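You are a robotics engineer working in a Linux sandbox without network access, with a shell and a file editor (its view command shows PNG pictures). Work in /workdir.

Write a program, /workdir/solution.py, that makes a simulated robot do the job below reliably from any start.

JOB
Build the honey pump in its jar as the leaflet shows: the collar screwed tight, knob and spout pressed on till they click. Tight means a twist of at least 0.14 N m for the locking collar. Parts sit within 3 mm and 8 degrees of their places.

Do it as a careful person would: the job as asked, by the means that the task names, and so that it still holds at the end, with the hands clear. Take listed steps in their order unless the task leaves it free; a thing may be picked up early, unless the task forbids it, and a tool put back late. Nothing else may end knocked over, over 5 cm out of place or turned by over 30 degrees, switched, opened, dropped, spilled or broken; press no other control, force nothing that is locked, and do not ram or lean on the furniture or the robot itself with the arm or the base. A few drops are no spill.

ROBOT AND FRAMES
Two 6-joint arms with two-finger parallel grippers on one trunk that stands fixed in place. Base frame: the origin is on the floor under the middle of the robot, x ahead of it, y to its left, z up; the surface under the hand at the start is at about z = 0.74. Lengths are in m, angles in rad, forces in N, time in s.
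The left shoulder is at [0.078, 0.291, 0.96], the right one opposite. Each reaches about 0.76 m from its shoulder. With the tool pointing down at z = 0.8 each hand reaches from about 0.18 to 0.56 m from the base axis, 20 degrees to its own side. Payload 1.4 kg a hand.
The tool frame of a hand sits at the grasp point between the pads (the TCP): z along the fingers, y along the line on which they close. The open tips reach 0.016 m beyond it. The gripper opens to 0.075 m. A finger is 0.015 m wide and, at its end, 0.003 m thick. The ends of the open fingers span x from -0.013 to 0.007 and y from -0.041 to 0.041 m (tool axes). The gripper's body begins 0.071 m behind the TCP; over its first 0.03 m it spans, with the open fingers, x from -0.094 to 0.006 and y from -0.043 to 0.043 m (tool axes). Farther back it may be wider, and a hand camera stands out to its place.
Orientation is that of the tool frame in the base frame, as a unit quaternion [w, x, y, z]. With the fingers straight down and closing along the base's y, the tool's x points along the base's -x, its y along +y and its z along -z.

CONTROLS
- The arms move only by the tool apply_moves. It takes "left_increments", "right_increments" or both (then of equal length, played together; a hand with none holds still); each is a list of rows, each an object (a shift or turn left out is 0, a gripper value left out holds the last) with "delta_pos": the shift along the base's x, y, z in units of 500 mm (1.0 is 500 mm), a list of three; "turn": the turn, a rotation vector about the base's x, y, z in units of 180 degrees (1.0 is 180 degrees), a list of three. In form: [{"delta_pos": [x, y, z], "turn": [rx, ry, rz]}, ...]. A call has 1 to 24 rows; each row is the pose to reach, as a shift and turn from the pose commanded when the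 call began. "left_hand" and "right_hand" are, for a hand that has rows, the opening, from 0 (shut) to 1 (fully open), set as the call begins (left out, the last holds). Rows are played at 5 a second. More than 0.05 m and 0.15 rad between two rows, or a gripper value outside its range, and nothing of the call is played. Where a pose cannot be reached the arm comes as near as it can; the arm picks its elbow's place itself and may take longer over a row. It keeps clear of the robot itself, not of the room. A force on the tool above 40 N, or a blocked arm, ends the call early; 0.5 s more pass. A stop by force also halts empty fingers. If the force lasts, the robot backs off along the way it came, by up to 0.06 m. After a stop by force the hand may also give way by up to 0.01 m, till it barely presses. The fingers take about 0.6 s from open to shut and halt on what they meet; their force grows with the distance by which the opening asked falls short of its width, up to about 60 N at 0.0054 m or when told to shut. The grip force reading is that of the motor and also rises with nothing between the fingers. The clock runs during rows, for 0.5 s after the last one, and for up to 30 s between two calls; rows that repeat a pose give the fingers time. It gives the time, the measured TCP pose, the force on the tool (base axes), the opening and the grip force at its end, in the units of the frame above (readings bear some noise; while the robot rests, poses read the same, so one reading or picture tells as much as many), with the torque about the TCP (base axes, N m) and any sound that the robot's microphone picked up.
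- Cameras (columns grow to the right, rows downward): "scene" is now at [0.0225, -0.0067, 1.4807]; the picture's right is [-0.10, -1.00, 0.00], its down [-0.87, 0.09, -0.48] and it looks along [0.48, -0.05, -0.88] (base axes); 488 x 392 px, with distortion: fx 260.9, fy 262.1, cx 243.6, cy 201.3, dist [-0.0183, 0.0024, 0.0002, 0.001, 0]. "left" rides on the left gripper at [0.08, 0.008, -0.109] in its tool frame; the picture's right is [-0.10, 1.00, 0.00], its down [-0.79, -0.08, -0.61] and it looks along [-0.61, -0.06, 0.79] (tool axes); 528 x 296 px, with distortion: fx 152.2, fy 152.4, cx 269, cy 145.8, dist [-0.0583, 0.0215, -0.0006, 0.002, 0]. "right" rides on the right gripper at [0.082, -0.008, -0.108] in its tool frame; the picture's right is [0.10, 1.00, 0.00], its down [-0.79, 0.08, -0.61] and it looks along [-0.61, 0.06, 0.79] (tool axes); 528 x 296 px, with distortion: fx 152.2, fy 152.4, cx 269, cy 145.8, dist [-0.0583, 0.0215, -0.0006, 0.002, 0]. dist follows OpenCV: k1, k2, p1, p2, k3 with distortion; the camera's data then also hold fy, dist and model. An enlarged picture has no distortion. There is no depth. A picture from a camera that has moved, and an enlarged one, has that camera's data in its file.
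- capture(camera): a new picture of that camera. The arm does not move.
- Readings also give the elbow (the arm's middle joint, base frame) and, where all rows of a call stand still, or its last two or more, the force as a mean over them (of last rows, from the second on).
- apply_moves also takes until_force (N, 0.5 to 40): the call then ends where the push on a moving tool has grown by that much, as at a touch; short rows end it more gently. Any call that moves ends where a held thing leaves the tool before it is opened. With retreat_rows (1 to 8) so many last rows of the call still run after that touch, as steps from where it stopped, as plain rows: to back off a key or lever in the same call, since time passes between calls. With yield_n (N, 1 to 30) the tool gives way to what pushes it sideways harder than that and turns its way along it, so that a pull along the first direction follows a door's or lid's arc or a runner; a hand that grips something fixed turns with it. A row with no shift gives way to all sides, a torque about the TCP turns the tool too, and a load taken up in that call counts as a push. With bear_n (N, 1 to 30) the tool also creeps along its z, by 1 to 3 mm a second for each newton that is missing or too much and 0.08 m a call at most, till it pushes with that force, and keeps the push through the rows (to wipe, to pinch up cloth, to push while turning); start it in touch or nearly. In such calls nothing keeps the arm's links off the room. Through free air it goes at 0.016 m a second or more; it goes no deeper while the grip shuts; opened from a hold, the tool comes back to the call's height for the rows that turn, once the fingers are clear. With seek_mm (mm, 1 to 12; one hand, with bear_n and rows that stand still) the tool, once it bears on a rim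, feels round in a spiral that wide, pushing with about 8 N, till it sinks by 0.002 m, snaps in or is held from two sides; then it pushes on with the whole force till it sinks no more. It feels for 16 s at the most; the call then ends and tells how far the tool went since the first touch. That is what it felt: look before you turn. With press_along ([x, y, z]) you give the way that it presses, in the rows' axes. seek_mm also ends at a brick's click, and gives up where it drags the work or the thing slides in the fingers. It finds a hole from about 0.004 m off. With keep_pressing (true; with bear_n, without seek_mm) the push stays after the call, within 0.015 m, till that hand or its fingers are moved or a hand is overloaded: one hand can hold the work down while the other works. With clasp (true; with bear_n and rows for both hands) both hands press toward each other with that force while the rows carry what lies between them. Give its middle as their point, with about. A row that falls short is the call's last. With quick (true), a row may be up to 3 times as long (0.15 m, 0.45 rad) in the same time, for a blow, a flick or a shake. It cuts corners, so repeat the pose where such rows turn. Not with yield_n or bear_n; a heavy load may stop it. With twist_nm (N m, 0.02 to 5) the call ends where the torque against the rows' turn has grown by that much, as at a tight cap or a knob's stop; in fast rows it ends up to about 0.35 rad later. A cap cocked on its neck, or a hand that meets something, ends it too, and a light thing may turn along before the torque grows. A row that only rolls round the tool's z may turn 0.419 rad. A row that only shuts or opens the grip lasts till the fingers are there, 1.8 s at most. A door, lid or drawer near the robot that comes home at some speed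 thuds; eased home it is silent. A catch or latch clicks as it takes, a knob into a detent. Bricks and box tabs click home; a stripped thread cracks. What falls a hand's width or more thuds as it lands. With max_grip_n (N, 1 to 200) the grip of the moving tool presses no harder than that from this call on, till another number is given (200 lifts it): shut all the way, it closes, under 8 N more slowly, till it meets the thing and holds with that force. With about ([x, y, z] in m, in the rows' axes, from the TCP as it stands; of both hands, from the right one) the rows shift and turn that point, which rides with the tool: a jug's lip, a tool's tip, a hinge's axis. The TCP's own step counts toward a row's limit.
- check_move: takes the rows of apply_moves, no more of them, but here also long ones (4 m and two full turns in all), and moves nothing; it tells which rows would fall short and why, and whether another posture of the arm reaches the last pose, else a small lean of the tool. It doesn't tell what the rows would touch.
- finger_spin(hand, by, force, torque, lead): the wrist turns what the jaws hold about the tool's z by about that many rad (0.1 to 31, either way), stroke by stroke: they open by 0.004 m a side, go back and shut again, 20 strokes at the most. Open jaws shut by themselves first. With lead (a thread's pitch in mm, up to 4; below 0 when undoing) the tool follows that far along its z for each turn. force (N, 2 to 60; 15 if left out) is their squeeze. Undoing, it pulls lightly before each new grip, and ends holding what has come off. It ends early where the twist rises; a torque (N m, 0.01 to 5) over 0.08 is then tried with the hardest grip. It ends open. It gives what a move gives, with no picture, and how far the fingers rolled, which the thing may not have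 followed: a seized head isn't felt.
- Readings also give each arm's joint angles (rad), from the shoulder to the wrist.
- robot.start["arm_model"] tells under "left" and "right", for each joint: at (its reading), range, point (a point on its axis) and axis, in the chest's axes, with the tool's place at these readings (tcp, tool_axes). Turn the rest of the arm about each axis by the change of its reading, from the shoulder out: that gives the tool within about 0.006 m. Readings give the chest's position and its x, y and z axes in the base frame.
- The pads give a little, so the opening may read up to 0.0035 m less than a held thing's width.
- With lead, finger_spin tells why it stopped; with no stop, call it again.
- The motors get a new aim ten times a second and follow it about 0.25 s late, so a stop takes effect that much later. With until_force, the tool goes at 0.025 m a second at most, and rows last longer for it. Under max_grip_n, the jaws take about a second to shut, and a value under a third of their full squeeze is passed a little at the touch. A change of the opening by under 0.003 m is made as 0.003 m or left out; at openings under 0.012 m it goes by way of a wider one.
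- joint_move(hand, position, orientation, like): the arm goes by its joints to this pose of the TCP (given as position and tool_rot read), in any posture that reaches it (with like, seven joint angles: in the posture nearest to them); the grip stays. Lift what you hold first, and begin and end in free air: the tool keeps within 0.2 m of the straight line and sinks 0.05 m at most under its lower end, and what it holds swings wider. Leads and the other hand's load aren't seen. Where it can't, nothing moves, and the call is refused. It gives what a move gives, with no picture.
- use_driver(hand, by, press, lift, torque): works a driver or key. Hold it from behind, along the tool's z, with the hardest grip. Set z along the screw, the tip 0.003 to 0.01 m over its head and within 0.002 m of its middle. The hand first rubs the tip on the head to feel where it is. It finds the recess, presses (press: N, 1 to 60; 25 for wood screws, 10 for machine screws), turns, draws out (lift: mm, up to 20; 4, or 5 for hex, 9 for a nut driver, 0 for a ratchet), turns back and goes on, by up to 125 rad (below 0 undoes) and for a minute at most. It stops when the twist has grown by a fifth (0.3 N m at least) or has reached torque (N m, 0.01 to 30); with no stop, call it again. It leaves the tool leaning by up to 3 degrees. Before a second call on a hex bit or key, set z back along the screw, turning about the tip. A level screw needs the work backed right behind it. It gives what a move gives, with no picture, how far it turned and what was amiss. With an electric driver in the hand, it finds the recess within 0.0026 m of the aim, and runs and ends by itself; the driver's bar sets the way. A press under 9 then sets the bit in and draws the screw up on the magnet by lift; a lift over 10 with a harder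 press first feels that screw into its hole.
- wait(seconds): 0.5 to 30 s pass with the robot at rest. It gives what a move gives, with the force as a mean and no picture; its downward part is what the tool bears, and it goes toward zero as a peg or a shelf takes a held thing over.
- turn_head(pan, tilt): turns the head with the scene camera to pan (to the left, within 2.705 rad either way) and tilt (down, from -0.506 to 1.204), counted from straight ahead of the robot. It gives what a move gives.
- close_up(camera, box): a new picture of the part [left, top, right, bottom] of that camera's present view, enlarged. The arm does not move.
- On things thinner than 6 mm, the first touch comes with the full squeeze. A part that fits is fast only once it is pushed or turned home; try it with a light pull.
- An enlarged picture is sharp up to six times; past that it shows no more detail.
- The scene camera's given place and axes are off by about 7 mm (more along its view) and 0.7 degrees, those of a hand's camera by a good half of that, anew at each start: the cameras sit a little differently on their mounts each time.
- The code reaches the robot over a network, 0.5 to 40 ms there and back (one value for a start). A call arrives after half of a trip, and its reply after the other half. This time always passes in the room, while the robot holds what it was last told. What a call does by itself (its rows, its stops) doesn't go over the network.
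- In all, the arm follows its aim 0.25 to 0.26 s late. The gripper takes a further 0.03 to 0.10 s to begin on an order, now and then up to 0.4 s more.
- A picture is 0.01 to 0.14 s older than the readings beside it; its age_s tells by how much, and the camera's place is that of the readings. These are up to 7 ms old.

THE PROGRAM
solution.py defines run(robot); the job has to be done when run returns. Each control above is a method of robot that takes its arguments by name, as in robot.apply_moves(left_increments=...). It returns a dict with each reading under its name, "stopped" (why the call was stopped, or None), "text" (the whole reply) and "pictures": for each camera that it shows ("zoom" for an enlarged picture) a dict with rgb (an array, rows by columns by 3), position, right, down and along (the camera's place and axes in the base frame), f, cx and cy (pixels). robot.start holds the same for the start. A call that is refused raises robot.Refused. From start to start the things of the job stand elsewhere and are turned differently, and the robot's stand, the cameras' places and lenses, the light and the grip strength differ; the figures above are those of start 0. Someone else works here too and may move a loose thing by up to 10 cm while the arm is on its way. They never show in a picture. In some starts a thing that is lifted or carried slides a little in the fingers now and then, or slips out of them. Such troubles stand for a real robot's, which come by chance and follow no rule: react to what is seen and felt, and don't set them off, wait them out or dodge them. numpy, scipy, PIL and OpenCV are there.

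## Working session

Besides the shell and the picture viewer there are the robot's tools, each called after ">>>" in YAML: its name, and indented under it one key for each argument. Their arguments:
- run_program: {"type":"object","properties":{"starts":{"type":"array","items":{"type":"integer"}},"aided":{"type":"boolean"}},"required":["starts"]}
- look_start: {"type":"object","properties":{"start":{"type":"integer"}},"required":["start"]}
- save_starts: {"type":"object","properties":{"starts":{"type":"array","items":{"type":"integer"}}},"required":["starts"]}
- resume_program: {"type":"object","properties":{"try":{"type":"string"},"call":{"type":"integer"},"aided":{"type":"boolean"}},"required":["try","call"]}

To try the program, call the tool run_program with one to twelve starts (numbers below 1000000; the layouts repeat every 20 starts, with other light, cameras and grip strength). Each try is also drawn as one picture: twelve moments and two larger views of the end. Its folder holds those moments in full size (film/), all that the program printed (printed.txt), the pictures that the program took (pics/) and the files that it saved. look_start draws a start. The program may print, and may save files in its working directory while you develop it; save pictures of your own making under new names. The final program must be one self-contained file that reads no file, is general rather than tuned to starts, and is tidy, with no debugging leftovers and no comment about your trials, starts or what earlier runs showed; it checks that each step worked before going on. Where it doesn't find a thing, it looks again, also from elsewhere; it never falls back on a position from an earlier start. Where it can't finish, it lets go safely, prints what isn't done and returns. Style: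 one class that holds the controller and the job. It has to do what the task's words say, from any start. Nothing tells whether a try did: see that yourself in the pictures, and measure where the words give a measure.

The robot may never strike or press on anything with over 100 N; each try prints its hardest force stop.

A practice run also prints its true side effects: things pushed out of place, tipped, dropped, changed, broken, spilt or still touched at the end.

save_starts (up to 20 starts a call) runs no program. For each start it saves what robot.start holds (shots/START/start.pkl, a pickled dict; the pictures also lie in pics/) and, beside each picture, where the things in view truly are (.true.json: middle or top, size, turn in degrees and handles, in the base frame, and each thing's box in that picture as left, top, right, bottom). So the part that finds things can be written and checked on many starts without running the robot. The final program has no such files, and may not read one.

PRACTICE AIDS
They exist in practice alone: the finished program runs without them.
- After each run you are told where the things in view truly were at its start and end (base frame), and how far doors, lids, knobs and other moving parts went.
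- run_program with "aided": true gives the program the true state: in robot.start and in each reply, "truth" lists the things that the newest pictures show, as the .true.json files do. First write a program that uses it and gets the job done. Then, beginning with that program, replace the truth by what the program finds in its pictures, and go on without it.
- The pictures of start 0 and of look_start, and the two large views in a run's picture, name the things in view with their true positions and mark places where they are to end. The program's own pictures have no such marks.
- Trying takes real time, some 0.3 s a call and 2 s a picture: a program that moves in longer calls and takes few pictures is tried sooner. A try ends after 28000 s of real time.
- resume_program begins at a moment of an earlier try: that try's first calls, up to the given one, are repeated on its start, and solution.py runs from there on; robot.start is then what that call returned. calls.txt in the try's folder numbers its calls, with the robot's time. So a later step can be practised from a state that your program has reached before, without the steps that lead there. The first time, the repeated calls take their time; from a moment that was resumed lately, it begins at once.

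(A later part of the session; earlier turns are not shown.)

```bash
cd /workdir; cat src/i_survey.py src/f_grips.py; cat /tmp/w1.py
```

```text
    # ---- finding the parts

    def look_over(self, gaze, places):
        """Views of the whole board from the scene camera, and from both hands along a line of sight."""
        def worth(sights):
            return sights[:, :3, 2] @ gaze + 0.5 * np.abs(sights[:, 1, 1] * gaze[2])
        for arm in self.arms:
            self.park(arm)
        views, screens = self.scene_views(), self.standing(*[part for part in self.parts if not part.done])
        for arm in self.arms:
            for around in np.multiply(places, (1, arm.side, 1)):
                if self.go_to_watch(arm, around, (0.34, 0.39, 0.45), worth, screens):
                    views += self.look(arm, around, 0.135)[1:]
            self.park(arm)
        return views

    def search(self, part, views, afresh):
        """The best fit of a part to some views: where it is guessed to be, and afresh anywhere else as well."""
        found = [clues(view) for view in views]
        frames = part.guesses + (part.homes + likely_poses(part, found, self.chance) if afresh else [])
        return best_fit(part, frames, found)

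    def survey(self, views):
        """Places every loose part that the views show; one that they don't speak against stays where it was."""
        loose = [part for part in self.parts if not part.done and len(part.chain) < 2]
        earlier = {part.name: part.chain for part in loose}
        for part in loose:
            part.guesses = [placed(part.chain)] if part.chain else part.guesses
            part.chain, views = (), showing(views, part)
        order = "knob ring lid body collar spout plunger spring ball".split()
        for afresh in False, True:
            for part in sorted(loose, key=lambda part: order.index(part.name.split()[-1])):
                if not part.chain and (afresh or part.guesses):
                    score, link = self.search(part, views, afresh)
                    if score > (0.1 if afresh else 0.18):
                        part.chain = link,
                    elif score > -0.05 and not afresh:
                        part.chain = earlier[part.name]
                    views = showing(views, part, *part.chain)
        for part in loose:
            part.views = views
        return views

    def confirm(self, arm, part, afresh=False):
        """Refines a loose part's place by a hand's camera; one that isn't there is forgotten."""
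        if on_pump(placed(part.chain)):
            return self.watch(part, placed(part.chain), [arm])
        middle, radius = carry(placed(part.chain), part.shape.middle), part.shape.reach + 30 * MM
        views = part.views or [self.snap(self.scene, middle, radius)]
        views = showing(views + self.look(arm, middle, radius)[1:], part)
        found, link = [clues(view) for view in views], node(placed(part.chain), 3 * MM, 5 * DEG)
        if afresh:
            near = SEARCH_AREA[length((SEARCH_AREA - middle)[:, :2]) < 20 * MM]
            score, best = best_fit(part, [link.pose, *likely_poses(part, found, self.chance, near)], found)
            link = best if score > 0 else link
        fit_part(part, link, showing(views, part, link), (3 * MM, 2 * MM, 1 * MM, 0.5 * MM, 0))
        part.chain, part.views = (link,), views
        outlined, visible = agreement(showing(views[-1:], part, link), part.name)
        if outlined < (0.29 if afresh else 0.22 * (visible > 30)) and support(part, link.pose, found[-1]) < 0.08:
            part.chain, part.views, part.guesses = (), views[-1:], []
        return bool(part.chain)

    def watch(self, part, frame, hands):
        """Places a part that is on the pump, near a pose; one that the cameras don't show there is forgotten."""
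        link = node(frame, *part.seat.play)
        around, radius = carry(frame, part.shape.middle), part.shape.reach + 25 * MM
        views = [self.look(hand, around, radius)[1] for hand in hands] + [self.snap(self.scene, around, radius)]
        views = showing(views, part, link)
        shifts = grid(steps(-4, 4, 1), steps(-4, 4, 1), steps(-8, 16, 1)) * MM
        scores = sum(try_motions(view, pose(shifts), 1.5, [part.name]) for view in views) - length(shifts * (30, 30, 8))
        scores -= 30 * np.maximum(part.seat.height - frame[2, 3] - shifts[:, 2], 0)
        link.pose, link.prior = pose(shifts[scores.argmax()] * [(1, 1, 1), Z]) @ frame
        fit(views, [link], np.array([1.5, 1, 0.6, 0]) * MM, [part.name])
        part.chain = (link,) if agreement(views, part.name)[0] > part.seat.plainness else ()
        return bool(part.chain)

    def view_closely(self, point, distances, worth, **options):
        """Sends the nearer hand, or else the other one, to look at a point; gives those that got there."""
        for arm in sorted(self.arms, key=lambda arm: length(arm.foot[:3, 3] - point)):
            self.park(self.other(arm))
            if not arm.part and self.go_to_watch(arm, point, distances, worth, **options):
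                return [arm]
        return []

    def inspect(self, part):
        """Has a close look at a loose part, from a side from which it has not been seen yet."""
        middle = carry(placed(part.chain), part.shape.middle)
        seen = unit([X, *[middle - placed(view.chain)[:3, 3] for view in part.views]])

        def worth(sights):
            return np.minimum(angle_between(sights[:, None, :3, 2], seen).min(1), 0.6)
        hands = self.view_closely(middle, (0.26, 0.32, 0.4), worth, screens=self.standing(part))
        return not hands or self.confirm(hands[0], part, afresh=True)

    def locate(self, part):
        views = []
        for gaze, places in ROUNDS:
            if part.chain and self.inspect(part):
                return
            refuting = part.views * (len(part.views) == 1)
            views = self.survey(views + refuting + self.look_over(gaze, places))
        if not part.chain or not self.inspect(part):
            raise RuntimeError(f"the {part.name} was not found")

    def find_parts(self):
        views = []
        for gaze, places in ROUNDS:
            if not all(part.chain for part in self.parts):
                views = self.survey(views + self.look_over(gaze, places))


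# ---------------------------------------------------------------- the parts and the ways to hold them

SPARE = 14 * MM
RELEASE = 8 * MM
APPROACH = 45 * MM
HOVER = 24 * MM
LIFT = 45 * MM
ENTRY = 9 * MM
CELL = 4 * MM
DETOUR = 4.0
ATTEMPTS = 8
TIGHT = 0.32
SKEWS = np.vstack([0 * Z, *[hoop(angle * DEG, 0, count=8)[1:, (0, 2, 1)] for angle in (14, 25)]])
SQUAT = "collar", "ring", "knob"
# The rounds of a search: the line of sight that is wanted, and the places at which the left hand looks.
BESIDE_JAR, BEHIND_JAR = [(-0.13, 0.11, 0.02), (0.08, 0.11, 0.02)], [(0.09, 0.035, 0.015), (0.09, -0.035, 0.015)]
ROUNDS = (-Z, BESIDE_JAR), (-Z, BEHIND_JAR), *[(unit(gaze), BESIDE_JAR) for gaze in (X - Z, Y - Z, -Y - Z)]


def finger_room(tools, openings, things):
    return np.min([clearance(tools @ pose(np.multiply.outer(side * openings / 2, Y)), FINGER_BEADS[side], things)
                   for side in (-1, 1)], 0)


def hand_room(tools, openings, things):
    """The least gap between a hand and things; the palm has to keep farther off than the fingers."""
    palm = clearance(tools, PALM_BEADS, things, 36 * MM)
    return np.minimum(finger_room(tools, openings, things), np.clip(palm / 3, palm - 6 * MM, palm))


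def limb_room(frames, things):
    return np.min([clearance(frames[:, k], balls, things) for k, balls in LIMB_BEADS.items()], 0)


def footprint(things, reach):
    """A map of what things cover, seen from above, that reaches so many cells from the origin."""
    covered = np.zeros((2 * reach + 1,) * 2, np.uint8)
    for item in things:
        for piece in item.shape.solids:
            cells = np.round(carry(placed(item.chain), piece.corners)[:, 1::-1] / CELL + reach).astype(np.int32)
            cv2.fillConvexPoly(covered, cv2.convexHull(cells), 1)
    return covered


def grips(points, axes, width, depths=(4, 8, 12), cost=0.0, aside=-2):
    """Tool poses in a part's frame that close along the axes on the points (mm), with widths and costs."""
    seats = pose(np.array(points)[:, None] * MM, swing(Y, np.array(axes, float))).reshape(-1, 1, 1, 4, 4)
    tools = seats @ spin(Y, steps(0, 352, 7.5) * DEG)[:, None] @ pose(-grid([aside], [0], depths) * MM)
    costs = np.resize(cost + (np.array(depths) / 15) ** 2, tools.size // 16)
    return tools.reshape(-1, 4, 4), np.full(len(costs), width * MM), costs


def fitting(item, tools, openings, ways):
    """Which grips the open fingers can slide into along these ways without touching the part itself."""
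    return np.min([hand_room(pose(-back * MM * ways) @ tools, openings, [item]) for back in (0, 8, 16, 28)], 0) > 2 * MM


def kit_part(name, ups, tries, *ways, tint="plain", force=60, weight=0.0, steady=2, turns=True, flips=False, tees=()):
    """A part of the pump, which may be alike when turned or flipped.

    Ups are its directions that may point up as it lies; the first few are steady enough for setting it down.
    """
    form = SHAPES[name.split()[-1]]
    symmetries = spin(Z, steps(0, 345, 15) * DEG if turns else [0.0])
    if flips:
        symmetries = np.vstack([symmetries, pose(2 * form.middle, rot(np.pi * X)) @ symmetries])
    tools, widths, costs = map(np.concatenate, zip(*ways))
    item = thing(name, form)
    free = (hand_room(tools, widths + 3 * MM, [item]) > 1 * MM) & fitting(item, tools, widths + SPARE, tools[:, :3, 2])
    points = np.vstack([form.corners, form.edges[form.edges[:, 6] == 0, :3]])
    homes = [pose(np.r_[tee, 14] * MM) for tee in tees]
    return Record(name=name, shape=form, ups=unit(ups), rests=unit(ups[:steady]), tries=tries, tint=tint, force=force,
                  weight=weight, round=turns, symmetries=symmetries,
                  grips=Record(tools=tools[free], widths=widths[free], costs=costs[free]),
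                  beads=beads(points[thinned(len(points), 97)] / MM, 0), homes=homes, chain=tuple(map(node, homes)),
                  views=[], tried=[], guesses=[], over_pump=False, done=False)


def kit_parts():
    """The parts in the leaflet's order."""
    around, upright = hoop(1, 0, count=24)[1:], hoop(1, 0, count=12)[1:, ::-1]
    return [
        kit_part("body", [Z, X, -X], 40000, grips([(*BARREL, 100)], around, 31.6, (2, 8)),
                 grips([(*OUTLET, 90)], around, 24.5, (2, 8), 0.4), grips([(*BARREL, 55)], [Y, -Y], 31.6, (2, 8)),
                 weight=3.8, steady=3, turns=False),
        *[kit_part(name, [Z], 3000, grips([(0, 0, 0)], [Y], 16, (9, 11.5), aside=0.5), force=10, tees=[tee])
          for name, tee in zip(("first ball", "second ball"), TEES)],
        kit_part("spring", [Z, X, -Z], 20000, grips(grid([0], [0], (7, 14, 27.5)), [Y], 22), force=15, flips=True),
        kit_part("plunger", [Z, X - 0.09 * Z, Z], 10000, grips(grid([0], [0], (58, 72)), [Y], 9.7),
                 grips(grid([0], [0], (30, 44)), [Y], 9.7, (8, 12), 0.3),
                 grips([(0, 0, 6.5)], [Y], 22.5, (8, 12), 0.3)),
        kit_part("lid", [Z], 15000, grips(grid([38.2], (-12, 0, 12), [19]), [X, -X], 9.5),
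                 grips(grid([38.2], [0], (17, 23)), [Y, -Y], 48.8, (4, 8, 11, 13), 0.3), weight=1.0, turns=False),
        kit_part("collar", [Z, X, Z, -Z], 20000, grips(grid([0], [0], (14, 19)), [Y], 42.3)),
        kit_part("ring", [Z, X, -Z], 3000, grips(grid([0], [0], (5.5, 7.5)), [Y], 23.6, (8, 11, 13.5)),
                 tint="yellow", force=25, flips=True),
        kit_part("knob", [Z, X, -Z], 4000, grips(grid([0], [0], (6, 9)), [Y], 38, (8, 11, 13)),
                 grips([(0, 0, 13)], [Y], 38, (8, 11, 13), 0.5), tint="red"),
        kit_part("spout", [(x, side, z) for x, z in ((0, -0.27), (0.15, 0.27)) for side in (-1, 1)], 60000,
                 grips([(0, 0, 8)], around, 25, (6, 11)),
                 grips([(-1, 0, 25)], [Y, -Y], 10.6, (6, 11)),
                 grips(grid((-28, -50), [0], [35.7]), upright, 10.6, (8, 12), 1.0), turns=False)]
import sys; sys.path.insert(0,'/workdir/dev')
from why import *
J=offline('068_start1003/knob'); p=J.kit.spout
p.chain=node(pose(np.array([-8.6,-114.8,15.5])*MM,rot(np.array([103.2,-23.1,-17.7])*DEG))),
why(J,p)
things=J.standing(p); frames=placed(p.chain)@p.symmetries
c=np.array([J.hold_costs(a,frames,p.grips,things)[0] for a in J.arms]); d=J.direct_costs(p); spots,by_spot,by_grip=J.detours(p,d)
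print('spots',len(spots),np.isfinite(by_spot).sum(),'grips onward',np.isfinite(by_grip).sum(1),'of',c.shape)
for side in 0,1:
    for k in np.flatnonzero(np.isfinite(c[side]))[::3]:
        print(side,k,'w %.1f'%(p.grips.widths[k]/MM),(carry(p.grips.tools[k],8*MM*Z)/MM).round(),desc(frames[0]@p.grips.tools[k]),'%.1f %.1f'%(c[side,k],by_grip[side,k]))
print(carry(placed(p.chain),np.array([(0,0,-15),(0,0,8),(-1,0,25),(-28,0,35.7),(-66,0,36),(-78,0,18)])*MM)/MM)
print(np.unique(p.grips.widths,return_counts=True))
```

```bash
cd /workdir; cat src/g_control.py src/h_look.py
```

```text
# ---------------------------------------------------------------- the controller and the job

class HoneyPump:
    """Drives the robot through the leaflet. A step that can't be done raises RuntimeError."""

    def __init__(self, robot):
        self.robot = robot
        self.troubles = RuntimeError, ValueError, robot.Refused
        self.reply = robot.start
        self.arms = [self.make_arm(name, side) for name, side in SIDES.items()]
        self.scene = Record(name="scene", lens=robot.start["pictures"]["scene"], chain=None)
        self.fixtures, self.leaflet = [], []
        self.parts = kit_parts()
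        self.kit = Record(**{part.name.replace(" ", "_"): part for part in self.parts})
        self.chance = np.random.default_rng(0)
        self.clicked = self.swaying = False
        self.set_seats()

    def make_arm(self, name, side):
        lens, shoulder = self.reply["pictures"][name], pose((0.06, 0.3 * side, 0.96))
        told = self.told_tool(name)
        arm = Record(name=name, side=side, lens=lens, shoulder=shoulder, foot=shoulder, flaws=FLAW_MEAN,
                     doubt=np.diag(FLAW_SPREAD ** 2), flank=np.zeros(6), way=np.ones(6), part=None,
                     angles=joint_angles(inverse(shoulder) @ told), width=FULL_OPENING, placed=False, push=0.0,
                     mount=node(inverse(told) @ told_camera(lens), 4 * MM, 0.1 * DEG))
        arm.aim = arm.wanted = arm.angles
        arm.rests = resting_postures(arm, np.array(self.reply["pictures"]["scene"]["position"]))
        self.renew(arm)
        return arm

    # ---- readings

    def told_tool(self, name):
        turn = Rotation.from_quat(np.roll(self.reply[name + "_tool_rot"], -1))
        return pose(self.reply[name + "_position"], turn.as_matrix())

    def take(self, reply):
        self.reply = reply
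        self.clicked |= re.search("heard:.*(snap|click)", reply["text"]) is not None
        for arm in self.arms:
            angles = joint_angles(inverse(arm.shoulder) @ self.told_tool(arm.name))
            moved = length(tool_at(angles)[:3, 3] - tool_at(arm.angles)[:3, 3]) > 0.15 * MM
            width, arm.width = arm.width, reply[arm.name + "_width"]
            if moved or abs(width - arm.width) > 0.15 * MM or np.abs(angles - arm.angles).max() > 0.004:
                self.swaying |= np.abs(angles - arm.angles).max() > 0.05
                note_travel(arm, angles)
                self.renew(arm)

    def renew(self, arm):
        """Gives the arm new nodes for where it is now; earlier views keep the ones that they saw."""
        tool, _, doubt = tool_doubt(arm)
        arm.tool = node(tool)
        arm.tool.weight = np.linalg.inv(doubt)
        arm.chain = arm.tool, arm.mount
        frames = true_links(arm, arm.angles)
        pieces = [(arm.name + " finger", FINGER_SHAPES[side], arm.tool, node(pose(side * arm.width / 2 * Y)))
                  for side in (-1, 1)]
        pieces += [("palm", PALM, arm.tool), *[("limb", form, node(frames[k])) for k, form in LIMB_SHAPES.items()]]
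        arm.things = [thing(*piece, margin=25 * MM) for piece in pieces]

    def other(self, arm):
        return self.arms[arm is self.arms[0]]

    def standing(self, *left_out):
        """The fixtures, and the parts that are known to lie or sit somewhere."""
        parts = [part for part in self.parts if len(part.chain) == 1 and not any(part is item for item in left_out)]
        return self.fixtures + self.leaflet + [thing(part.name, part.shape, *part.chain) for part in parts]

    def carried(self, arm):
        return arm.things + [thing(part.name, part.shape, arm.tool, part.chain[1]) for part in [arm.part] if part]

    def held_pose(self, arm):
        return arm.tool.pose @ arm.part.chain[1].pose

    def part_with(self, arm):
        """Notes that the held part is no longer in the hand; gives it."""
        part, frame, arm.part = arm.part, self.held_pose(arm), None
        part.chain, part.over_pump = (node(frame, 3 * MM, 5 * DEG),), on_pump(frame)
        return part

    def things(self):
        return self.standing() + self.carried(self.arms[0]) + self.carried(self.arms[1])

    # ---- moving

    def send(self, arm, aims, **options):
        """Plays joint aims as rows; tells whether all of them were played."""
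        for first in range(0, len(aims), 24):
            start, tools = tool_at(arm.aim), tool_at(np.array(aims[first:first + 24]))
            rows = [{"delta_pos": ((tool - start)[:3, 3] / 0.5).tolist(),
                     "turn": (rotvec(tool[:3, :3] @ start[:3, :3].T) / np.pi).tolist()} for tool in tools]
            self.take(self.robot.apply_moves(**{arm.name + "_increments": rows}, **options))
            arm.aim = aims[first:first + 24][-1]
            halted = self.reply["stopped"] or "out of reach" in self.reply["text"] or "seek_mm" in options
            if halted:
                arm.push = 0.0
                self.jump(arm, arm.angles)
            if arm.part and arm.width < arm.part.width - 3 * MM:
                part = self.part_with(arm)
                part.chain = ()
                raise RuntimeError(f"the {part.name} slipped out of the fingers")
            if halted:
                return False
        return True

    def jump(self, arm, angles):
        """A move by absolute pose, after which the robot's aim is known again."""
        arm.aim = arm.wanted = angles
        aim = np.clip(angles + yielding(arm, angles), JOINT_LOW, JOINT_HIGH)
        tool, side = arm.shoulder @ tool_at(aim), arm.side
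        turn = np.roll(Rotation.from_matrix(tool[:3, :3]).as_quat(), 1)
        like = [-side * aim[0], aim[1], 0.0, aim[2], aim[3], np.pi / 2 + side * aim[4], -side * aim[5]]
        with contextlib.suppress(self.robot.Refused):
            self.take(self.robot.joint_move(hand=arm.name, position=tool[:3, 3].tolist(), orientation=turn.tolist(),
                                            like=list(map(float, like))))
            arm.aim = aim

    def drive(self, arm, route, pace=1.0, **options):
        """Follows joint angles, aiming ahead by what friction and load hold back; tells whether it got through."""
        if leeway(np.array(route)).min() < -0.12:
            raise RuntimeError(f"the {arm.name} arm can't reach that far")
        aims = [arm.aim]
        for there in route:
            way = np.where(np.abs(there - arm.wanted) > 1e-3, np.sign(there - arm.wanted), arm.way)
            lead = way * FRICTION_LAG + yielding(arm, there)
            if (way != arm.way).any():
                aims += row_aims(aims[-1], arm.wanted + lead, 1.0)
            aims += row_aims(aims[-1], there + lead, pace)
            arm.wanted, arm.way = there, way
        return self.send(arm, aims[1:], **options)

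    def line(self, arm, tool):
        """Joint angles along the straight line from where the tool was sent last to a pose."""
        start = true_links(arm, arm.wanted)[6]
        count = 1 + int(length(twist(start, tool) * (1, 1, 1, 0.1, 0.1, 0.1)) / (10 * MM))
        return [motor_angles(arm, between(start, tool, k / count)) for k in range(1, count + 1)]

    def glide(self, arm, tool, pace=0.25):
        return self.drive(arm, self.line(arm, tool), pace)

    def trim(self, arm, share):
        """The robot's aim drifts off the one reckoned here; a share of what the arm missed is put down to that."""
        arm.aim = arm.aim + share * np.clip(arm.angles - arm.wanted, -0.06, 0.06)

    def line_up(self, arm, tool, direction, within, point=(0, 0, 0)):
        """Brings a point of the tool to its place by short runs in a direction, since joints stick on small steps.

        A hand that stays short of its place has met something, and eases off.
        """
        held_back, miss = 0, np.zeros(3)
        for _ in range(8):
            before, miss = miss, carry(arm.tool.pose, point) - carry(tool, point)
            if length(np.cross(miss, direction)) < within and length(miss) < 2 * MM + within:
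                return
            held_back = (held_back + 1) * (miss @ direction < -3 * MM)
            if held_back > 3:
                self.jump(arm, arm.angles)
                if length(miss) < 8 * MM:
                    return
                raise RuntimeError(f"the {arm.name} hand has met something")
            self.trim(arm, 0.7 if length(miss) > 2 * MM and miss @ before >= 0 else 0.35)
            goal, start = (motor_angles(arm, pose(-back * direction) @ tool) for back in (0, 8 * MM))
            way = np.where(goal > start, 1, -1)
            self.drive(arm, [start - 0.6 * way * FRICTION_LAG, *np.linspace(start, goal, 4)[1:]], 0.6)

    def gaps(self, arm, postures, things):
        """The room that the arm and its load have in each of these postures."""
        frames = true_links(arm, postures)
        gaps = [limb_room(frames, things), hand_room(frames[:, 6], arm.width, things)]
        if arm.part:
            gaps.append(clearance(frames[:, 6] @ arm.part.chain[1].pose, arm.part.beads, things))
        return np.min(gaps, 0)

    def find_route(self, arm, goal, strays, margin):
        """The shortest way through free air over some postures of raised arm and some stray ones, or None."""
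        things = self.standing() + self.carried(self.other(arm))
        ends = np.array([arm.angles, goal])
        room, tools = self.gaps(arm, ends, things) - 1.5 * MM, tool_at(ends)

        def clear(postures):
            from_ends = length(tool_at(postures)[:, None, :3, 3] - tools[:, :3, 3])
            return self.gaps(arm, postures, things) > np.minimum((room + margin * from_ends / 0.15).min(1), margin)
        upward = np.vstack([Z, *hoop(0.5, 1, count=6)[1:6 * bool(strays) + 1]])
        raised = pose(np.multiply.outer((0.03, 0.08, 0.14), upward)[:, :, None]) @ tools
        raised = joint_angles(raised).reshape(-1, 6)
        lifts = [end + (0, -up, out, (up - out) * keep, 0, 0) for end in (*ends, ends.mean(0))
                 for up, out in ((0.12, 0), (0.3, 0), (0.3, -0.25), (0.5, 0.3), (0.7, 0.2)) for keep in (0, 1)]
        stops = np.vstack([arm.rests[0], raised, lifts])
        stops = np.vstack([stops, self.chance.choice(stops, strays) + self.chance.normal(0, 0.15, (strays, 6))])
        stops = stops.clip(JOINT_LOW, JOINT_HIGH)
        stops = np.vstack([ends, stops[clear(stops)]])
        costs = length((stops[:, None] - stops) * (1, 1, 0.7, 0.4, 0.3, 0.2)) + 0.1
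        checked = {}
        while len(checked) < 150 + 3 * strays:
            total, before = dijkstra(costs, indices=0, return_predecessors=True)
            if not np.isfinite(total[1]):
                break
            order = [1]
            while order[0]:
                order.insert(0, before[order[0]])
            for a, b in zip(order, order[1:]):
                if (a, b) not in checked:
                    checked[a, b] = clear(np.linspace(stops[a], stops[b], 3 + int(costs[a, b] / 0.025))).all()
                if not checked[a, b]:
                    costs[a, b] = np.inf
                    break
            else:
                return stops[order[1:]]
        return None

    def follow(self, arm, goal, efforts=3):
        """Takes the arm to joint angles through free air; tells whether it got there."""
        for strays, margin, pace in ((0, 22 * MM, 1), (150, 22 * MM, 1), (150, 8 * MM, 0.4))[:efforts]:
            route = self.find_route(arm, goal, strays, margin)
            if route is not None:
                arrived = self.drive(arm, route, pace * (0.7 if arm.part else 1))
                self.trim(arm, 0.5 * arrived)
                return arrived
        return False

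    def park(self, arm):
        if np.abs(arm.angles - arm.rests[0]).max() > 0.1:
            self.follow(arm, arm.rests[0])

    def travel(self, arm, tool):
        """Takes the tool to a pose, with the other arm out of its way."""
        self.park(self.other(arm))
        if not self.follow(arm, motor_angles(arm, tool)):
            raise RuntimeError(f"the {arm.name} arm did not get through")

    def set_fingers(self, arm, opening, force=200):
        opening = float(np.clip(opening / FULL_OPENING, 0, 1))
        self.drive(arm, [arm.wanted], max_grip_n=force, **{arm.name + "_hand": opening})

    # ---- looking

    def snap(self, camera, around=None, radius=0.0):
        """A picture of a camera: the whole of it, or the enlarged surroundings of a point."""
        if around is None:
            picture = self.robot.capture(camera=camera.name)["pictures"][camera.name]
        else:
            box = zoom_box(camera.lens, carry(inverse(placed(camera.chain)), around), radius)
            picture = self.robot.close_up(camera=camera.name, box=box)["pictures"]["zoom"]
        view = make_view(picture)
        view.camera, view.chain, view.things = camera, camera.chain or view.chain, self.things()
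        return view

    def find_kit(self):
        """Finds the board and the jar with the scene camera, and sets everything in their frame.

        If they don't show, the arms will rest elsewhere for the next look.
        """
        for arm in self.arms:
            if self.fixtures:
                self.park(arm)
            else:
                self.jump(arm, arm.rests[0])
        for gaze in None, (0.0, 0.95), (0.6, 0.95), (-0.6, 0.95):
            if gaze and "head pan, tilt" in self.reply:
                self.take(self.robot.turn_head(pan=gaze[0], tilt=gaze[1]))
            self.scene.chain, self.leaflet = None, []
            view = self.snap(self.scene)
            for guess in board_guesses(view):
                self.set_kit(guess)
                camera = node(inverse(guess) @ view.told, 30 * MM, 2 * DEG)
                view.chain, view.things, self.scene.chain = (camera,), self.things(), (camera,)
                motions = pose(grid(*[steps(-40, 40, 4) * MM] * 2, [0])) @ spin(Z, steps(-3, 3, 1) * DEG)[:, None]
                lock_on([view], camera, inverse(camera.pose) @ motions.reshape(-1, 4, 4) @ camera.pose, 10 * MM)
                views = self.scene_views()
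                fit(views, [camera], np.array([5, 3, 2, 1, 0, 0]) * MM, LANDMARKS)
                if kit_agreement(views) > 0.55:
                    yaw = rot(rotvec(view.told[:3, :3] @ camera.pose[:3, :3].T) * Z)
                    self.set_kit(pose(view.told[:3, 3] - yaw @ camera.pose[:3, 3], yaw))
                    self.scene.chain, self.leaflet = (node(camera.pose, 0.5 * MM, 0.05 * DEG),), [find_leaflet(view)]
                    return
        for arm in self.arms:
            arm.rests.append(arm.rests.pop(0))
        raise RuntimeError("the board with the jar was not found")

    def follow_kit(self):
        """The board is not fixed to the table; if it has shifted, the arms and the camera are set anew in its frame."""
        views, shift = self.scene_views(), node(np.eye(4), np.array([8, 8, 0.01]) * MM, np.array([0.01, 0.01, 2]) * DEG)
        for view in views:
            view.chain = shift, *view.chain
        fit(views, [shift], np.array([8, 5, 3, 2, 1, 0]) * MM, LANDMARKS)
        if kit_agreement(views) < 0.42:
            self.find_kit()
        elif length(twist(np.eye(4), shift.pose) * np.repeat([1, 0.2], 3)) > 1.2 * MM:
            self.scene.chain = node(placed(views[0].chain), 0.5 * MM, 0.05 * DEG),
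            self.set_kit(self.arms[0].shoulder @ inverse(shift.pose @ self.arms[0].foot))

    def set_kit(self, kit):
        self.fixtures = [thing(name, form, node(np.eye(4))) for name, form in
                         (("board", BOARD), ("stands", STANDS), ("jar", JAR), ("table", TABLE), ("room", KEEP_OUT))]
        self.fixtures.append(thing("trunk", TRUNK, node(inverse(kit)), margin=12 * MM))
        for arm in self.arms:
            arm.foot = inverse(kit) @ arm.shoulder
            arm.doubt[:6, :6] += np.diag([3 * MM, 3 * MM, 0, 0, 0, 0.4 * DEG]) ** 2
            self.renew(arm)

    def scene_views(self):
        return [self.snap(self.scene, (x, y, 0.02), 0.16) for x, y in grid((-0.11, 0.08), (-0.16, 0.16))]

    def place_camera(self, arm, view):
        """Places a hand's camera on the hand by the fingers in its pictures."""
        shifts, tool, fingers = pose(grid(*[steps(-10, 10, 1) * MM] * 3)), arm.tool.pose, [arm.name + " finger"]
        views = [view, self.snap(arm, carry(tool, -0.012 * Z), 0.035)]
        scores = sum(try_motions(each, tool @ shifts @ inverse(tool), 2.0, fingers) for each in views)
        arm.mount.pose = inverse(shifts[scores.argmax()]) @ arm.mount.prior
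        fit(views, [arm.mount], np.array([2, 1, 0.5, 0]) * MM, fingers)

    def place_hand(self, arm, view):
        """Places a hand by a whole picture of its camera; tells whether the picture bears that out.

        The hand is sought widely the first time, and whenever the kit doesn't show where it should.
        """
        reckoned, doubt = arm.tool.pose, np.sqrt(np.diag(np.linalg.inv(arm.tool.weight)))
        slack = np.clip(2 * length(doubt[:3]) + 0.4 * length(doubt[3:]), 2 * MM, 10 * MM)
        fit([view], [arm.tool], slack * np.array([1, 0.6, 0.3, 0]), LANDMARKS)
        nearby, score = arm.tool.pose, kit_agreement([view]) * arm.placed
        if score > 0.45:
            return True
        turns = pose(rotation=rot(grid(*[steps(-12, 12, 1) * DEG] * 2, steps(-7.5, 7.5, 2.5) * DEG)))
        motions, eye = pose(np.outer((-0.015, 0, 0.015), Z))[:, None] @ turns, pose(arm.mount.pose[:3, 3])
        weight, (looser, needed) = arm.tool.weight, (16, 0.62) if arm.placed else (1, 0.4)
        arm.tool.pose, arm.tool.weight = reckoned, weight / looser
        if lock_on([view], arm.tool, eye @ motions.reshape(-1, 4, 4) @ inverse(eye), 10 * MM) > needed:
            arm.placed, arm.doubt = True, arm.doubt * looser
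            return True
        arm.tool.pose, arm.tool.weight = nearby if score > 0.3 else reckoned, weight
        if not arm.placed:
            raise RuntimeError(f"the {arm.name} camera did not make out the kit")
        return score > 0.3

    def look(self, arm, around, radius):
        """A whole and an enlarged picture of a hand's camera, with the hand placed by them."""
        if self.swaying:
            self.take(self.robot.wait(seconds=0.7))
            self.swaying = False
        views = [self.snap(arm)]
        if not arm.placed:
            self.place_camera(arm, views[0])
        sure = self.place_hand(arm, views[0])
        views.append(self.snap(arm, around, radius))
        if sure:
            self.learn(arm, fit(views, [arm.tool], (1.5 * MM, 0.7 * MM, 0), LANDMARKS))
        return views

    def learn(self, arm, information):
        floor = np.diag(np.repeat([0.25 * MM, 0.06 * DEG], 3) ** 2)
        learn_flaws(arm, arm.tool.pose, np.linalg.inv(np.linalg.inv(information + np.eye(6)) + floor))
        arm.tool.prior, arm.tool.weight = arm.tool.pose, np.linalg.inv(tool_doubt(arm)[2])

    def go_to_watch(self, arm, target, distances, worth, screens=(), squints=(0,)):
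        """Aims a hand's camera at a target from the free place whose line of sight is worth most."""
        heading, slope, distance, roll, squint = grid(steps(-165, 180, 15) * DEG, steps(0, 70, 10) * DEG, distances,
                                                      steps(-90, 90, 30) * DEG, squints).T
        sights = tool_pose(target, heading, slope, roll) @ pose(-np.outer(distance, Z))
        tools = sights @ spin(X, squint) @ spin(Y, 15 * DEG) @ pose(-arm.mount.pose[:3, 3])
        postures = motor_angles(arm, tools)
        scores = worth(sights) - 1.5 * distance - 0.03 * length(postures - arm.angles) - 0.2 * np.abs(squint)
        usable = np.flatnonzero((leeway(postures) > 0.05) & (tools[:, 2, 3] > 0.12) & np.isfinite(scores))
        screens = [*screens, *self.other(arm).things]
        things = self.standing() + self.carried(self.other(arm)) + screens
        for batch in batches(usable[np.argsort(-scores[usable])], 40):
            batch = batch[~hidden(np.asarray(target), sights[batch, :3, 3], screens, start=10 * MM)]
            for k in batch[self.gaps(arm, postures[batch], things) > 26 * MM] if len(batch) else ():
                if self.follow(arm, postures[k], 1):
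                    return True
        return False
```

```bash
cd /workdir; grep -nE "TROUBLE|LOWER|stopped|heard|install|seated" runs/068_start154/log.txt | tail -40 | cut -c1-220; sed -n 1,60p src/a_head.py | head -110
```

```text
24:[93] DONE install_body t=108
37:[132] !! ['heard: thud'] 
39:[138] DONE install_first_ball t=162
55:[186] DONE install_second_ball t=222
74:[250] !! ['the left tool went since the first touch: [0.0006, -0.0006, -0.032]', 'stopped in row 2 (left hand): it sank and bears again, or is held from two sides; the commanded pose is now the measured one'] 
76:[255]   LOWER spring False 9.0 [  4.9  -2.5 -32.4]
84:[288] DONE install_spring t=342
102:[353] DONE install_plunger t=402
133:[472] DONE install_lid t=541
157:[569] DONE install_collar t=641
194:[736] DONE install_ring t=916
204:[766] !! ['stopped in row 12 (left hand): the held thing left the tool; the commanded pose is now the measured one'] 
205:[767] TROUBLE install_knob RuntimeError('the knob slipped out of the fingers') send < drive < follow < travel < set_down < bring < install
221:[839] !! ['stopped in row 7 (left hand): the held thing left the tool; the commanded pose is now the measured one'] 
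222:[840] TROUBLE install_knob RuntimeError('the knob slipped out of the fingers') send < drive < glide < lift < bring < install
228:[877] TROUBLE install_knob RuntimeError('the knob was not where it had been') pick < bring < install
257:[1012] !! ['the left tool went since the first touch: [-0.0004, 0.0001, -0.005]', 'stopped in row 2 (left hand): it sank and bears again, or is held from two sides; the commanded pose is now the measured one'] 
259:[1019]   LOWER knob True 9.0 [-0.2 -1.5 -5.4]
268:[1028] !! ['heard: snap'] 
271:[1037] TROUBLE install_knob RuntimeError('the knob is not home') leave < install
309:[1127] TROUBLE install_knob RuntimeError('the knob is not home') leave < install
364:[1242] !! ['stopped in row 9 (left hand): the arm was blocked; the commanded pose is now the measured one'] 
367:[1250] TROUBLE install_knob RuntimeError('the knob has not clicked') install
388:[1286] !! ['stopped in row 9 (left hand): the arm was blocked; the commanded pose is now the measured one'] 
391:[1294] TROUBLE install_knob RuntimeError('the knob has not clicked') install
411:[1329] !! ['stopped in row 10 (left hand): the arm was blocked; the commanded pose is now the measured one'] 
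414:[1337] TROUBLE install_knob RuntimeError('the knob has not clicked') install
415:[1338] FAILED install_knob t=1800
"""Builds the honey pump in its jar, step by step as the leaflet shows.

All places are held in the kit's frame: its origin is on the board under the middle of the jar,
x points away from the robot and z up. Cameras and parts are placed in it by fitting the outlines
of their models to the edges in the pictures.
"""
import contextlib
import itertools
import re
from types import SimpleNamespace as Record

import cv2
import numpy as np
from scipy.sparse.csgraph import dijkstra
from scipy.spatial import ConvexHull
from scipy.spatial.transform import Rotation

MM = 0.001
DEG = np.pi / 180
X, Y, Z = np.eye(3)
REACH = np.repeat([1, 0.04], 3)


# ---------------------------------------------------------------- rigid motions
# These take single vectors and poses (4 x 4) as well as stacks of them.

def rot(vectors):
    vectors = np.array(vectors, float)
    return Rotation.from_rotvec(vectors.reshape(-1, 3)).as_matrix().reshape(vectors.shape + (3,))


def rotvec(matrices):
    return Rotation.from_matrix(matrices.reshape(-1, 3, 3)).as_rotvec().reshape(matrices.shape[:-1])


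def pose(position=(0, 0, 0), rotation=np.eye(3)):
    frame = np.zeros(np.broadcast_shapes(np.shape(position)[:-1], rotation.shape[:-2]) + (4, 4))
    frame[..., :3, :3], frame[..., :3, 3], frame[..., 3, 3] = rotation, position, 1
    return frame


def spin(axis, angles):
    return pose(rotation=rot(np.multiply.outer(angles, axis)))


def inverse(frame):
    back = frame[..., :3, :3].swapaxes(-1, -2)
    return pose(-(back @ frame[..., :3, 3:])[..., 0], back)


def carry(frame, points):
    points = np.asarray(points, float)
    shift = frame[..., :3, 3] if points.ndim == 1 else frame[..., None, :3, 3]
    return points @ frame[..., :3, :3].swapaxes(-1, -2) + shift


def twist(first, second):
    """The shift and turn from one pose to another, in the axes of the first."""
    step = inverse(first) @ second
    return np.concatenate([step[..., :3, 3], rotvec(step[..., :3, :3])], -1)
```

```bash
cd /workdir; grep -n "def node" -A14 src/*.py | cut -c1-170; grep -n "^def fit(" -A42 src/d_vision.py | cut -c1-170; cat dev/job.py
```

```text
src/d_vision.py:6:def node(frame, shift=None, turn=None):
src/d_vision.py-7-    """A pose, with its uncertainty along and about its own axes (none: it is held fixed)."""
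src/d_vision.py-8-    made = Record(pose=frame.copy(), prior=frame.copy(), weight=None)
src/d_vision.py-9-    if shift is not None:
src/d_vision.py-10-        made.weight = np.diag(1 / np.r_[np.ones(3) * shift, np.ones(3) * turn] ** 2)
src/d_vision.py-11-    return made
src/d_vision.py-12-
src/d_vision.py-13-
src/d_vision.py-14-def placed(chain):
src/d_vision.py-15-    frame = np.eye(4)
src/d_vision.py-16-    for link in chain:
src/d_vision.py-17-        frame = frame @ link.pose
src/d_vision.py-18-    return frame
src/d_vision.py-19-
src/d_vision.py-20-
168:def fit(views, nodes, slacks=(2 * MM, 0.7 * MM, 0), names=None, hold=None):
169-    """Moves the nodes till the outlines lie on the pictures' edges; gives the information matrix."""
170-    free = {id(link): k for k, link in enumerate(nodes)}
171-    prior = np.zeros((6 * len(nodes),) * 2)
172-    for k, link in enumerate(nodes):
173-        prior[6 * k:6 * k + 6, 6 * k:6 * k + 6] = link.weight
174-    information = prior
175-    for slack in slacks:
176-        found = gather(views, free, slack, names)
177-        if not found:
178-            break
179-        slopes, places, worths, spread, share = found
180-        home = np.concatenate([twist(link.pose, link.prior) for link in nodes])
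181-        step = np.zeros(len(home))
182-        for narrowing in (1, 1, 0.8, 0.8, 0.6, 0.6, 0.5, 0.5):
183-            width = np.maximum(spread * narrowing, 0.8)
184-            belief = worths * np.exp(-0.5 * ((places - (slopes @ step)[:, None]) / width[:, None]) ** 2)
185-            total = belief.sum(1)
186-            weights = share * total / (total + 0.15) / (1.5 * width) ** 2
187-            information = prior + (slopes.T * weights) @ slopes
188-            aim = (belief * places).sum(1) / (total + 1e-9)
189-            step = np.linalg.solve(information, prior @ home + slopes.T @ (weights * aim))
190-        for k, link in enumerate(nodes):
191-            link.pose = twisted(link.pose, step[6 * k:6 * k + 6])
192-        if hold:
193-            hold()
194-    return information - prior
195-
196-
197-def agreement(views, name, tolerance=1.2):
198-    """The part of a thing's visible outline that lies on edges, and the number of its points."""
199-    hits = []
200-    for view in views:
201-        for item in view.things:
202-            if item.name == name:
203-                _, pixels, normals = outline(view, item, view.things)
204-                if len(pixels):
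205-                    places, worths = edge_marks(view, pixels, normals, 3)
206-                    hits.append((np.minimum(2 * worths, 1) * np.exp(-0.5 * (places / tolerance) ** 2)).max(1))
207-    hits = np.concatenate(hits + [[]])
208-    return (hits.mean() if len(hits) else 0.0), len(hits)
209-
210-
"""dev harness: logs the methods, saves overlays and states"""
import sys; sys.path.insert(0,'/workdir/dev')
from kit import *
import kit
SHOTS=[]; LOG=[None]
def truth_err(J,part):
    T=truth_of(J.layout); n=part.name.split()[-1]
    if n not in T or n=='ball' or 'jar' not in T or not part.chain: return ''
    o=np.array(T['jar']['centre'])*(1,1,0)+(0,0,.754); F=placed(part.chain)
    tilt=angle_between(F[:3,2],Z)/DEG; tt=T[n].get('tilt',0)
    if n in('ring','spring'): tilt=min(tilt,180-tilt); tt=min(tt,180-tt)
    return '%.1f/%.0f'%(length(carry(F,part.shape.middle)+o-T[n]['centre'])/MM,tilt-tt)
def layout_of(): return int(os.getcwd().split('start')[-1].split('_')[0])%20
class Slim(pickle.Pickler):
    def persistent_id(s,o): return 'T' if isinstance(o,np.ndarray) and o.dtype==np.float32 and o.ndim==3 and o.shape[2]==3 and o.shape[0]>200 else None
class Fat(pickle.Unpickler):
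    def persistent_load(s,pid): return None
def load(path):
    J,n=Fat(open('/workdir/runs/'+path+'.pkl','rb')).load(); T={}
    for p in J.parts:
        for v in p.views:
            if v.tensor is None:
                if id(v.rgb) not in T: T[id(v.rgb)]=make_view(dict(rgb=v.rgb,f=1,cx=0,cy=0,position=Z,right=X,down=Y,along=Z)).tensor
                v.tensor=T[id(v.rgb)]
    return J,n
def save_state(J,name):
    if isinstance(J.robot.r,Replay): return
    r,t=J.robot,J.troubles; J.robot=J.troubles=None
    with open(name+'.pkl','wb') as f: Slim(f).dump((J,r.n))
    J.robot,J.troubles=r,t; P(f'== state {name} at call {r.n}')
def desc(t): return 'tilt %.0f head %.0f'%(angle_between(t[:3,2],-Z)/DEG,np.arctan2(t[1,2],t[0,2])/DEG)
def P(*a): print(*a,flush=True,file=LOG[0] or sys.stdout)
def where(part):
    if not part.chain: return 'nowhere'
    F=placed(part.chain); return f"{(F[:3,3]/MM).round(1)} {(rotvec(F[:3,:3])/DEG).round(1) if not part.round else (F[:3,2]).round(2)}"
LAST={}
def recorded(name):
    f=getattr(core,name)
    def g(*a,**k):
        r=f(*a,**k); LAST[name]=a,r
        if name=='best_fit': a[0].score=r[0]
        if name=='colours': LAST['cols']=LAST.get('cols',[])[-1:]+[(a,r)]
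        if name=='lock_on': LAST['locked']=r
        if name=='kit_agreement' and len(a[0])==4: P('   scene agreement %.2f'%r)
        return r
    setattr(core,name,g)
for n in 'agreement best_fit colours fit lock_on kit_agreement'.split(): recorded(n)
class Job(HoneyPump):
    verbose=1
    def tag(s): return f'[{s.robot.n}]'
    def shot(s,views,text,names=None):
        for k,v in enumerate(views):
            im=draw(v,1,rad=.55,text=f'{s.robot.n} {text}' if not k else '',names=names)
            views[k]=v; SHOTS.append(cv2.resize(im,(round(im.shape[1]*296/im.shape[0]),296)))
        os.makedirs('s',exist_ok=True); cv2.imwrite(f's/{s.robot.n:04d}.jpg',np.hstack(SHOTS),[1,90]); SHOTS.clear()
    def take(s,reply):
        super().take(reply)
        extra=[l[:170] for l in reply['text'].split('\n') if not l.startswith(('time_s','left_','right_','chest','head pan','left joints','right joints','stops so far'))]
        if extra: P(s.tag(),'!!',extra,[a.angles.round(2) for a in s.arms] if 'reach' in reply['text'] else '')
    def persist(s,step,*a):
        name=step.__name__+('_'+a[0].name.replace(' ','_') if a else ''); s.finished=getattr(s,'finished',[])
        if name in s.finished: return True
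        def logged(*a):
            try: step(*a)
            except Exception as e:
                tb=traceback.extract_tb(e.__traceback__)
                P(s.tag(),'TROUBLE',name,repr(e)[:200],' < '.join(f.name for f in tb[::-1] if f.filename.endswith('core.py')))
                if not isinstance(e,RuntimeError): P(traceback.format_exc())
                s.trouble_count=getattr(s,'trouble_count',0)+1
                if s.trouble_count>s.most_troubles: raise KeyError('too many troubles')
                raise
        ok=super().persist(logged,*a)
        P(s.tag(),'DONE' if ok else 'FAILED',name,'t=%.0f'%s.reply['time_s'])
        if ok:
            s.finished.append(name)
            if name=='find_kit': P('   leaflet',s.leaflet[0].shape is LEAFLET_ROOM,(placed(s.leaflet[0].chain)[:2,3]/MM).round())
            else: save_state(s,name.replace('install_',''))
        return ok
    def survey(s,views):
        V=super().survey(views)
        P(s.tag(),'survey',len(V),' | '.join(f'{p.name[:4]} {p.score:.2f} {truth_err(s,p) or bool(p.chain)}' for p in s.parts if not p.done and len(p.chain)<2))
        mont([draw(v,1,rad=.6) for v in V[-8:]],f'survey{s.robot.n}.png',4,1); return V
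    def confirm(s,arm,part,afresh=False):
        was=placed(part.chain); r=super().confirm(arm,part,afresh)
        if on_pump(was): return r
        (V,_),(ag,_)=LAST['agreement']; sc=support(part,placed(V[0].things[-1].chain),clues(showing(V,part)[0]))
        P(s.tag(),'confirm',part.name,arm.name,'%.2f'%sc,'agree %.2f'%ag,truth_err(s,part),mm(twist(was,placed(part.chain))) if r else 'GONE')
        s.shot(V,f'{part.name} {sc:.2f}'); return r
    def plan_pick(s,part):
        t=time.process_time(); r=super().plan_pick(part); P(s.tag(),'plan',part.name,r.arm.name,np.round([r.cost,r.risk],2),'w %.1f'%(r.width/MM),desc(placed(part.chain)@r.grip@r.skew),'SKEW%.0f'%(length(rotvec(r.skew[:3,:3]))/DEG)*bool(not r.along),'at',where(part),'%.0fs'%(time.process_time()-t)); return r
    def plan_drag(s,part,limit):
        t=time.process_time(); r=super().plan_drag(part,limit); P(s.tag(),'plan_drag',r and (r[0].name,desc(r[1]),(r[2]/MM).round()),'%.0fs'%(time.process_time()-t)); return r
    def set_down(s,arm,*a):
        part=arm.part; r=super().set_down(arm,*a); P(s.tag(),'set_down',r,where(part),a[2:]); return r
    def put(s,arm,turn,depth):
        P(s.tag(),'put',arm.part.name,arm.name,desc(s.tool_over(arm,arm.part.seat.gates[0],turn,0)),depth/MM,'cost %.1f'%s.seat_costs(arm,arm.part,s.holding(arm)).min())
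        h=super().put(arm,turn,depth); P(s.tag(),'  in, offset',(s.offset(arm,arm.part.seat.gates[-1],turn)/MM).round(1),'helpers',len(h)); return h
    def lower(s,arm,gate,turn,depth,*a):
        n=s.robot.n; r=super().lower(arm,gate,turn,depth,*a)
        if not r or s.robot.n>n+3: P(s.tag(),'  LOWER',arm.part.name,r,depth/MM,(s.offset(arm,gate,turn)/MM).round(1))
        return r
    def line_up(s,arm,tool,direction,within,point=(0,0,0)):
        e=lambda: ((carry(arm.tool.pose,point)-carry(tool,point))/MM).round(1)
        n=s.robot.n; m0=e()
        try: super().line_up(arm,tool,direction,within,point)
        finally:
            if s.verbose and s.robot.n>n: P(s.tag(),'  line_up',s.robot.n-n,m0,'->',e())
    def watch(s,part,frame,hands):
        r=super().watch(part,frame,hands); (V,_),(ag,_)=LAST['agreement']
        P(s.tag(),'watch',part.name,'%.2f'%ag,where(part),np.round([agreement([v],part.name)[0] for v in V],2)); s.shot(V,'watch '+part.name); return r
    def peer(s,part):
        LAST['cols']=[]; r=super().peer(part)
        if len(LAST['cols'])==2:
            ((v,a),A),(_,B)=LAST['cols']
            P(s.tag(),'peer',part.name,r,'n',len(a),'spot %.0f rim %.0f ratio %.2f'%(A.mean(),B.mean(),A.mean()/B.mean()))
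            s.shot([v],'peer '+part.name,names=['x'])
        else: P(s.tag(),'peer',part.name,'NO POSTURE')
        return r
    def look(s,arm,around,radius):
        LAST['locked']=None; was=arm.tool.pose; sd=np.sqrt(np.diag(np.linalg.inv(arm.tool.weight))); V=super().look(arm,around,radius)
        d=twist(was,arm.tool.pose); a=[kit_agreement([v]) for v in V]; n=sum(agreement(V[:1],k)[1] for k in LANDMARKS)
        if s.verbose>1 or a[0]<.45 or length(d[:3])>5*MM or LAST['locked']: P(s.tag(),'  look',arm.name,'LOCK %.2f'%LAST['locked'] if LAST['locked'] is not None else '',desc(was),'moved',mm(d),'sd %.1f %.2f'%(length(sd[:3])/MM,length(sd[3:])/DEG),'kit %.2f %.2f n %d'%(*a,n),arm.angles.round(2))
        return V
    def follow_kit(s):
        was=s.scene.chain[0]; super().follow_kit()
        if s.scene.chain[0] is not was: P(s.tag(),'KIT MOVED',mm(twist(np.eye(4),s.scene.chain[0].prior@inverse(was.prior))))
    def find_route(s,arm,goal,strays,margin):
        t=time.process_time(); r=super().find_route(arm,goal,strays,margin); t=time.process_time()-t
        if strays: P(s.tag(),'   route',arm.name,margin,r is not None,'%.1fs'%t,arm.angles.round(2),goal.round(2),(s.gaps(arm,np.array([arm.angles,goal]),s.standing())/MM).round())
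        return r
    def turn_collar(s,arm,stroke,*a,**k):
        v,s.verbose=s.verbose,0
        try: r=super().turn_collar(arm,stroke,*a,**k)
        finally: s.verbose=v
        P(s.tag(),"  stroke",arm.name,len(stroke) if len(a[1])==1 else 9,r); return r
    def glide(s,arm,tool,*a,**k):
        r=super().glide(arm,tool,*a,**k)
        if s.verbose>1 or not r or arm.push: P(s.tag(),'  glide',arm.push,((arm.tool.pose-tool)[:3,3]/MM).round(1),'F',s.reply[arm.name+'_wrist_force'],s.reply[arm.name+'_ft_torque'])
        return r
    def shove(s,arm,tool,force):
        r=super().shove(arm,tool,force); P(s.tag(),'  shove',force,r,((arm.tool.pose-tool)[:3,3]/MM).round(1),(rotvec(arm.tool.pose[:3,:3]@tool[:3,:3].T)/DEG).round(1),'F',s.reply[arm.name+'_wrist_force']); return r
    def grasp(s,arm,width,*a):
        s.widths=[]
        try: super().grasp(arm,width,*a)
        finally:
            if s.verbose: P(s.tag(),'  grasp %.1f ->'%(width/MM),np.round(s.widths,1),'%.0fN'%s.reply[arm.name+'_grasp_force'])
    def set_fingers(s,arm,*a):
        super().set_fingers(arm,*a); s.widths=getattr(s,'widths',[])[-4:]+[arm.width/MM]
    def measure(s,arm,around,radius,helpers=(),hosts=()):
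        held=arm.part.chain[1]; was=held.pose; F0=s.held_pose(arm); H=[placed(h.chain) for h in hosts]; super().measure(arm,around,radius,helpers,hosts); V=LAST['fit'][0][0]; V=V[1::2]+V[-1:]
        d=held.pose@inverse(was); F=s.held_pose(arm)
        P(s.tag(),'measure',arm.part.name,'slip',mm(twist(np.eye(4),d)),'at',(F[:3,3]/MM).round(1),(F[:2,2]/DEG).round(1),'agree',np.round([agreement([v],arm.part.name)[0] for v in V],2),*[f'host {where(h)}' for h in hosts if h.chain])
        s.shot(V,'measure '+arm.part.name)
def resume(robot,path):
    spy=Spy(robot); J,spy.n=load(path); J.robot=spy; J.troubles=RuntimeError,ValueError,robot.Refused
    refresh(J); J.reply=robot.start; return spy,J
def refresh(J):
    for p,q in zip(J.parts,kit_parts()):
        for k,v in vars(q).items():
            if k not in('chain','views','done','guesses','over_pump','tried') or not hasattr(p,k): setattr(p,k,v)
    J.leaflet=getattr(J,'leaflet',[]); J.set_seats(); J.trouble_count=0; J.swaying=False
def offline(path):
    J,n=load(path); J.robot=Record(n=n); refresh(J); return J
def near(J,arm,q,w=None,within=.06):
    f=true_links(arm,q); w=arm.width if w is None else w
    for it in J.standing():
        it=Record(**{**vars(it),'margin':0})
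        r=[min(clearance(f[6]@pose(s*w/2*Y),FINGER_BEADS[s],[it],.1) for s in(-1,1)),clearance(f[6],PALM_BEADS,[it],.1)]+[clearance(f[k],b,[it],.1) for k,b in LIMB_BEADS.items()]
        if min(r)<within: print('   ',it.name,(np.array(r)/MM).round())
def play(robot,state=None,references=False,most=6,verbose=1,last=1e9,cls=None):
    t0=time.time(); LOG[0]=open('log.txt','w')
    if state: spy,J=resume(robot,state)
    else: spy=Spy(robot); J=(cls or Job)(spy); J.layout=layout_of()
    spy.last=last
    if not isinstance(robot,Replay): spy.record()
    J.references,J.most_troubles,J.verbose=references,most,verbose
    try: J.build()
    except Exception as e: P(traceback.format_exc()); print('CRASH',repr(e))
    import resource; print('real %.0f cpu %.0f mem %.0f'%(time.time()-t0,time.process_time(),resource.getrusage(0).ru_maxrss/1e3))
class Only(Job):
    """builds only the named parts, fakes the others, and fetches the last one"""
    names=('body','lid','collar')
    def build(s):
        s.persist(s.find_kit); s.persist(s.find_parts)
        for p in s.parts:
            if p.name==s.names[-1]: s.persist(s.bring,p); P('FETCHED',bool(s.holder(p))); return
            if p.name in s.names:
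                if not s.persist(s.install,p): return
            elif not p.done:
                if p.chain: s.fixtures.append(thing('left over',p.shape,*p.chain))
                p.chain=() if p.seat.shades else (node(s.rest_pose(p)),); p.done=True
class Short(Job):
    """only finds the kit and the parts"""
    def build(s):
        if s.persist(s.find_kit):
            P('rests',[a.rests[0].round(1) for a in s.arms],'kit at',(s.arms[0].shoulder@inverse(s.arms[0].foot))[:3,3]-truth_of(s.layout)['jar']['centre'])
            s.persist(s.find_parts); s.follow_kit()
            for a in s.arms: P(a.name,'foot flaw',mm(a.flaws[:6]))
```

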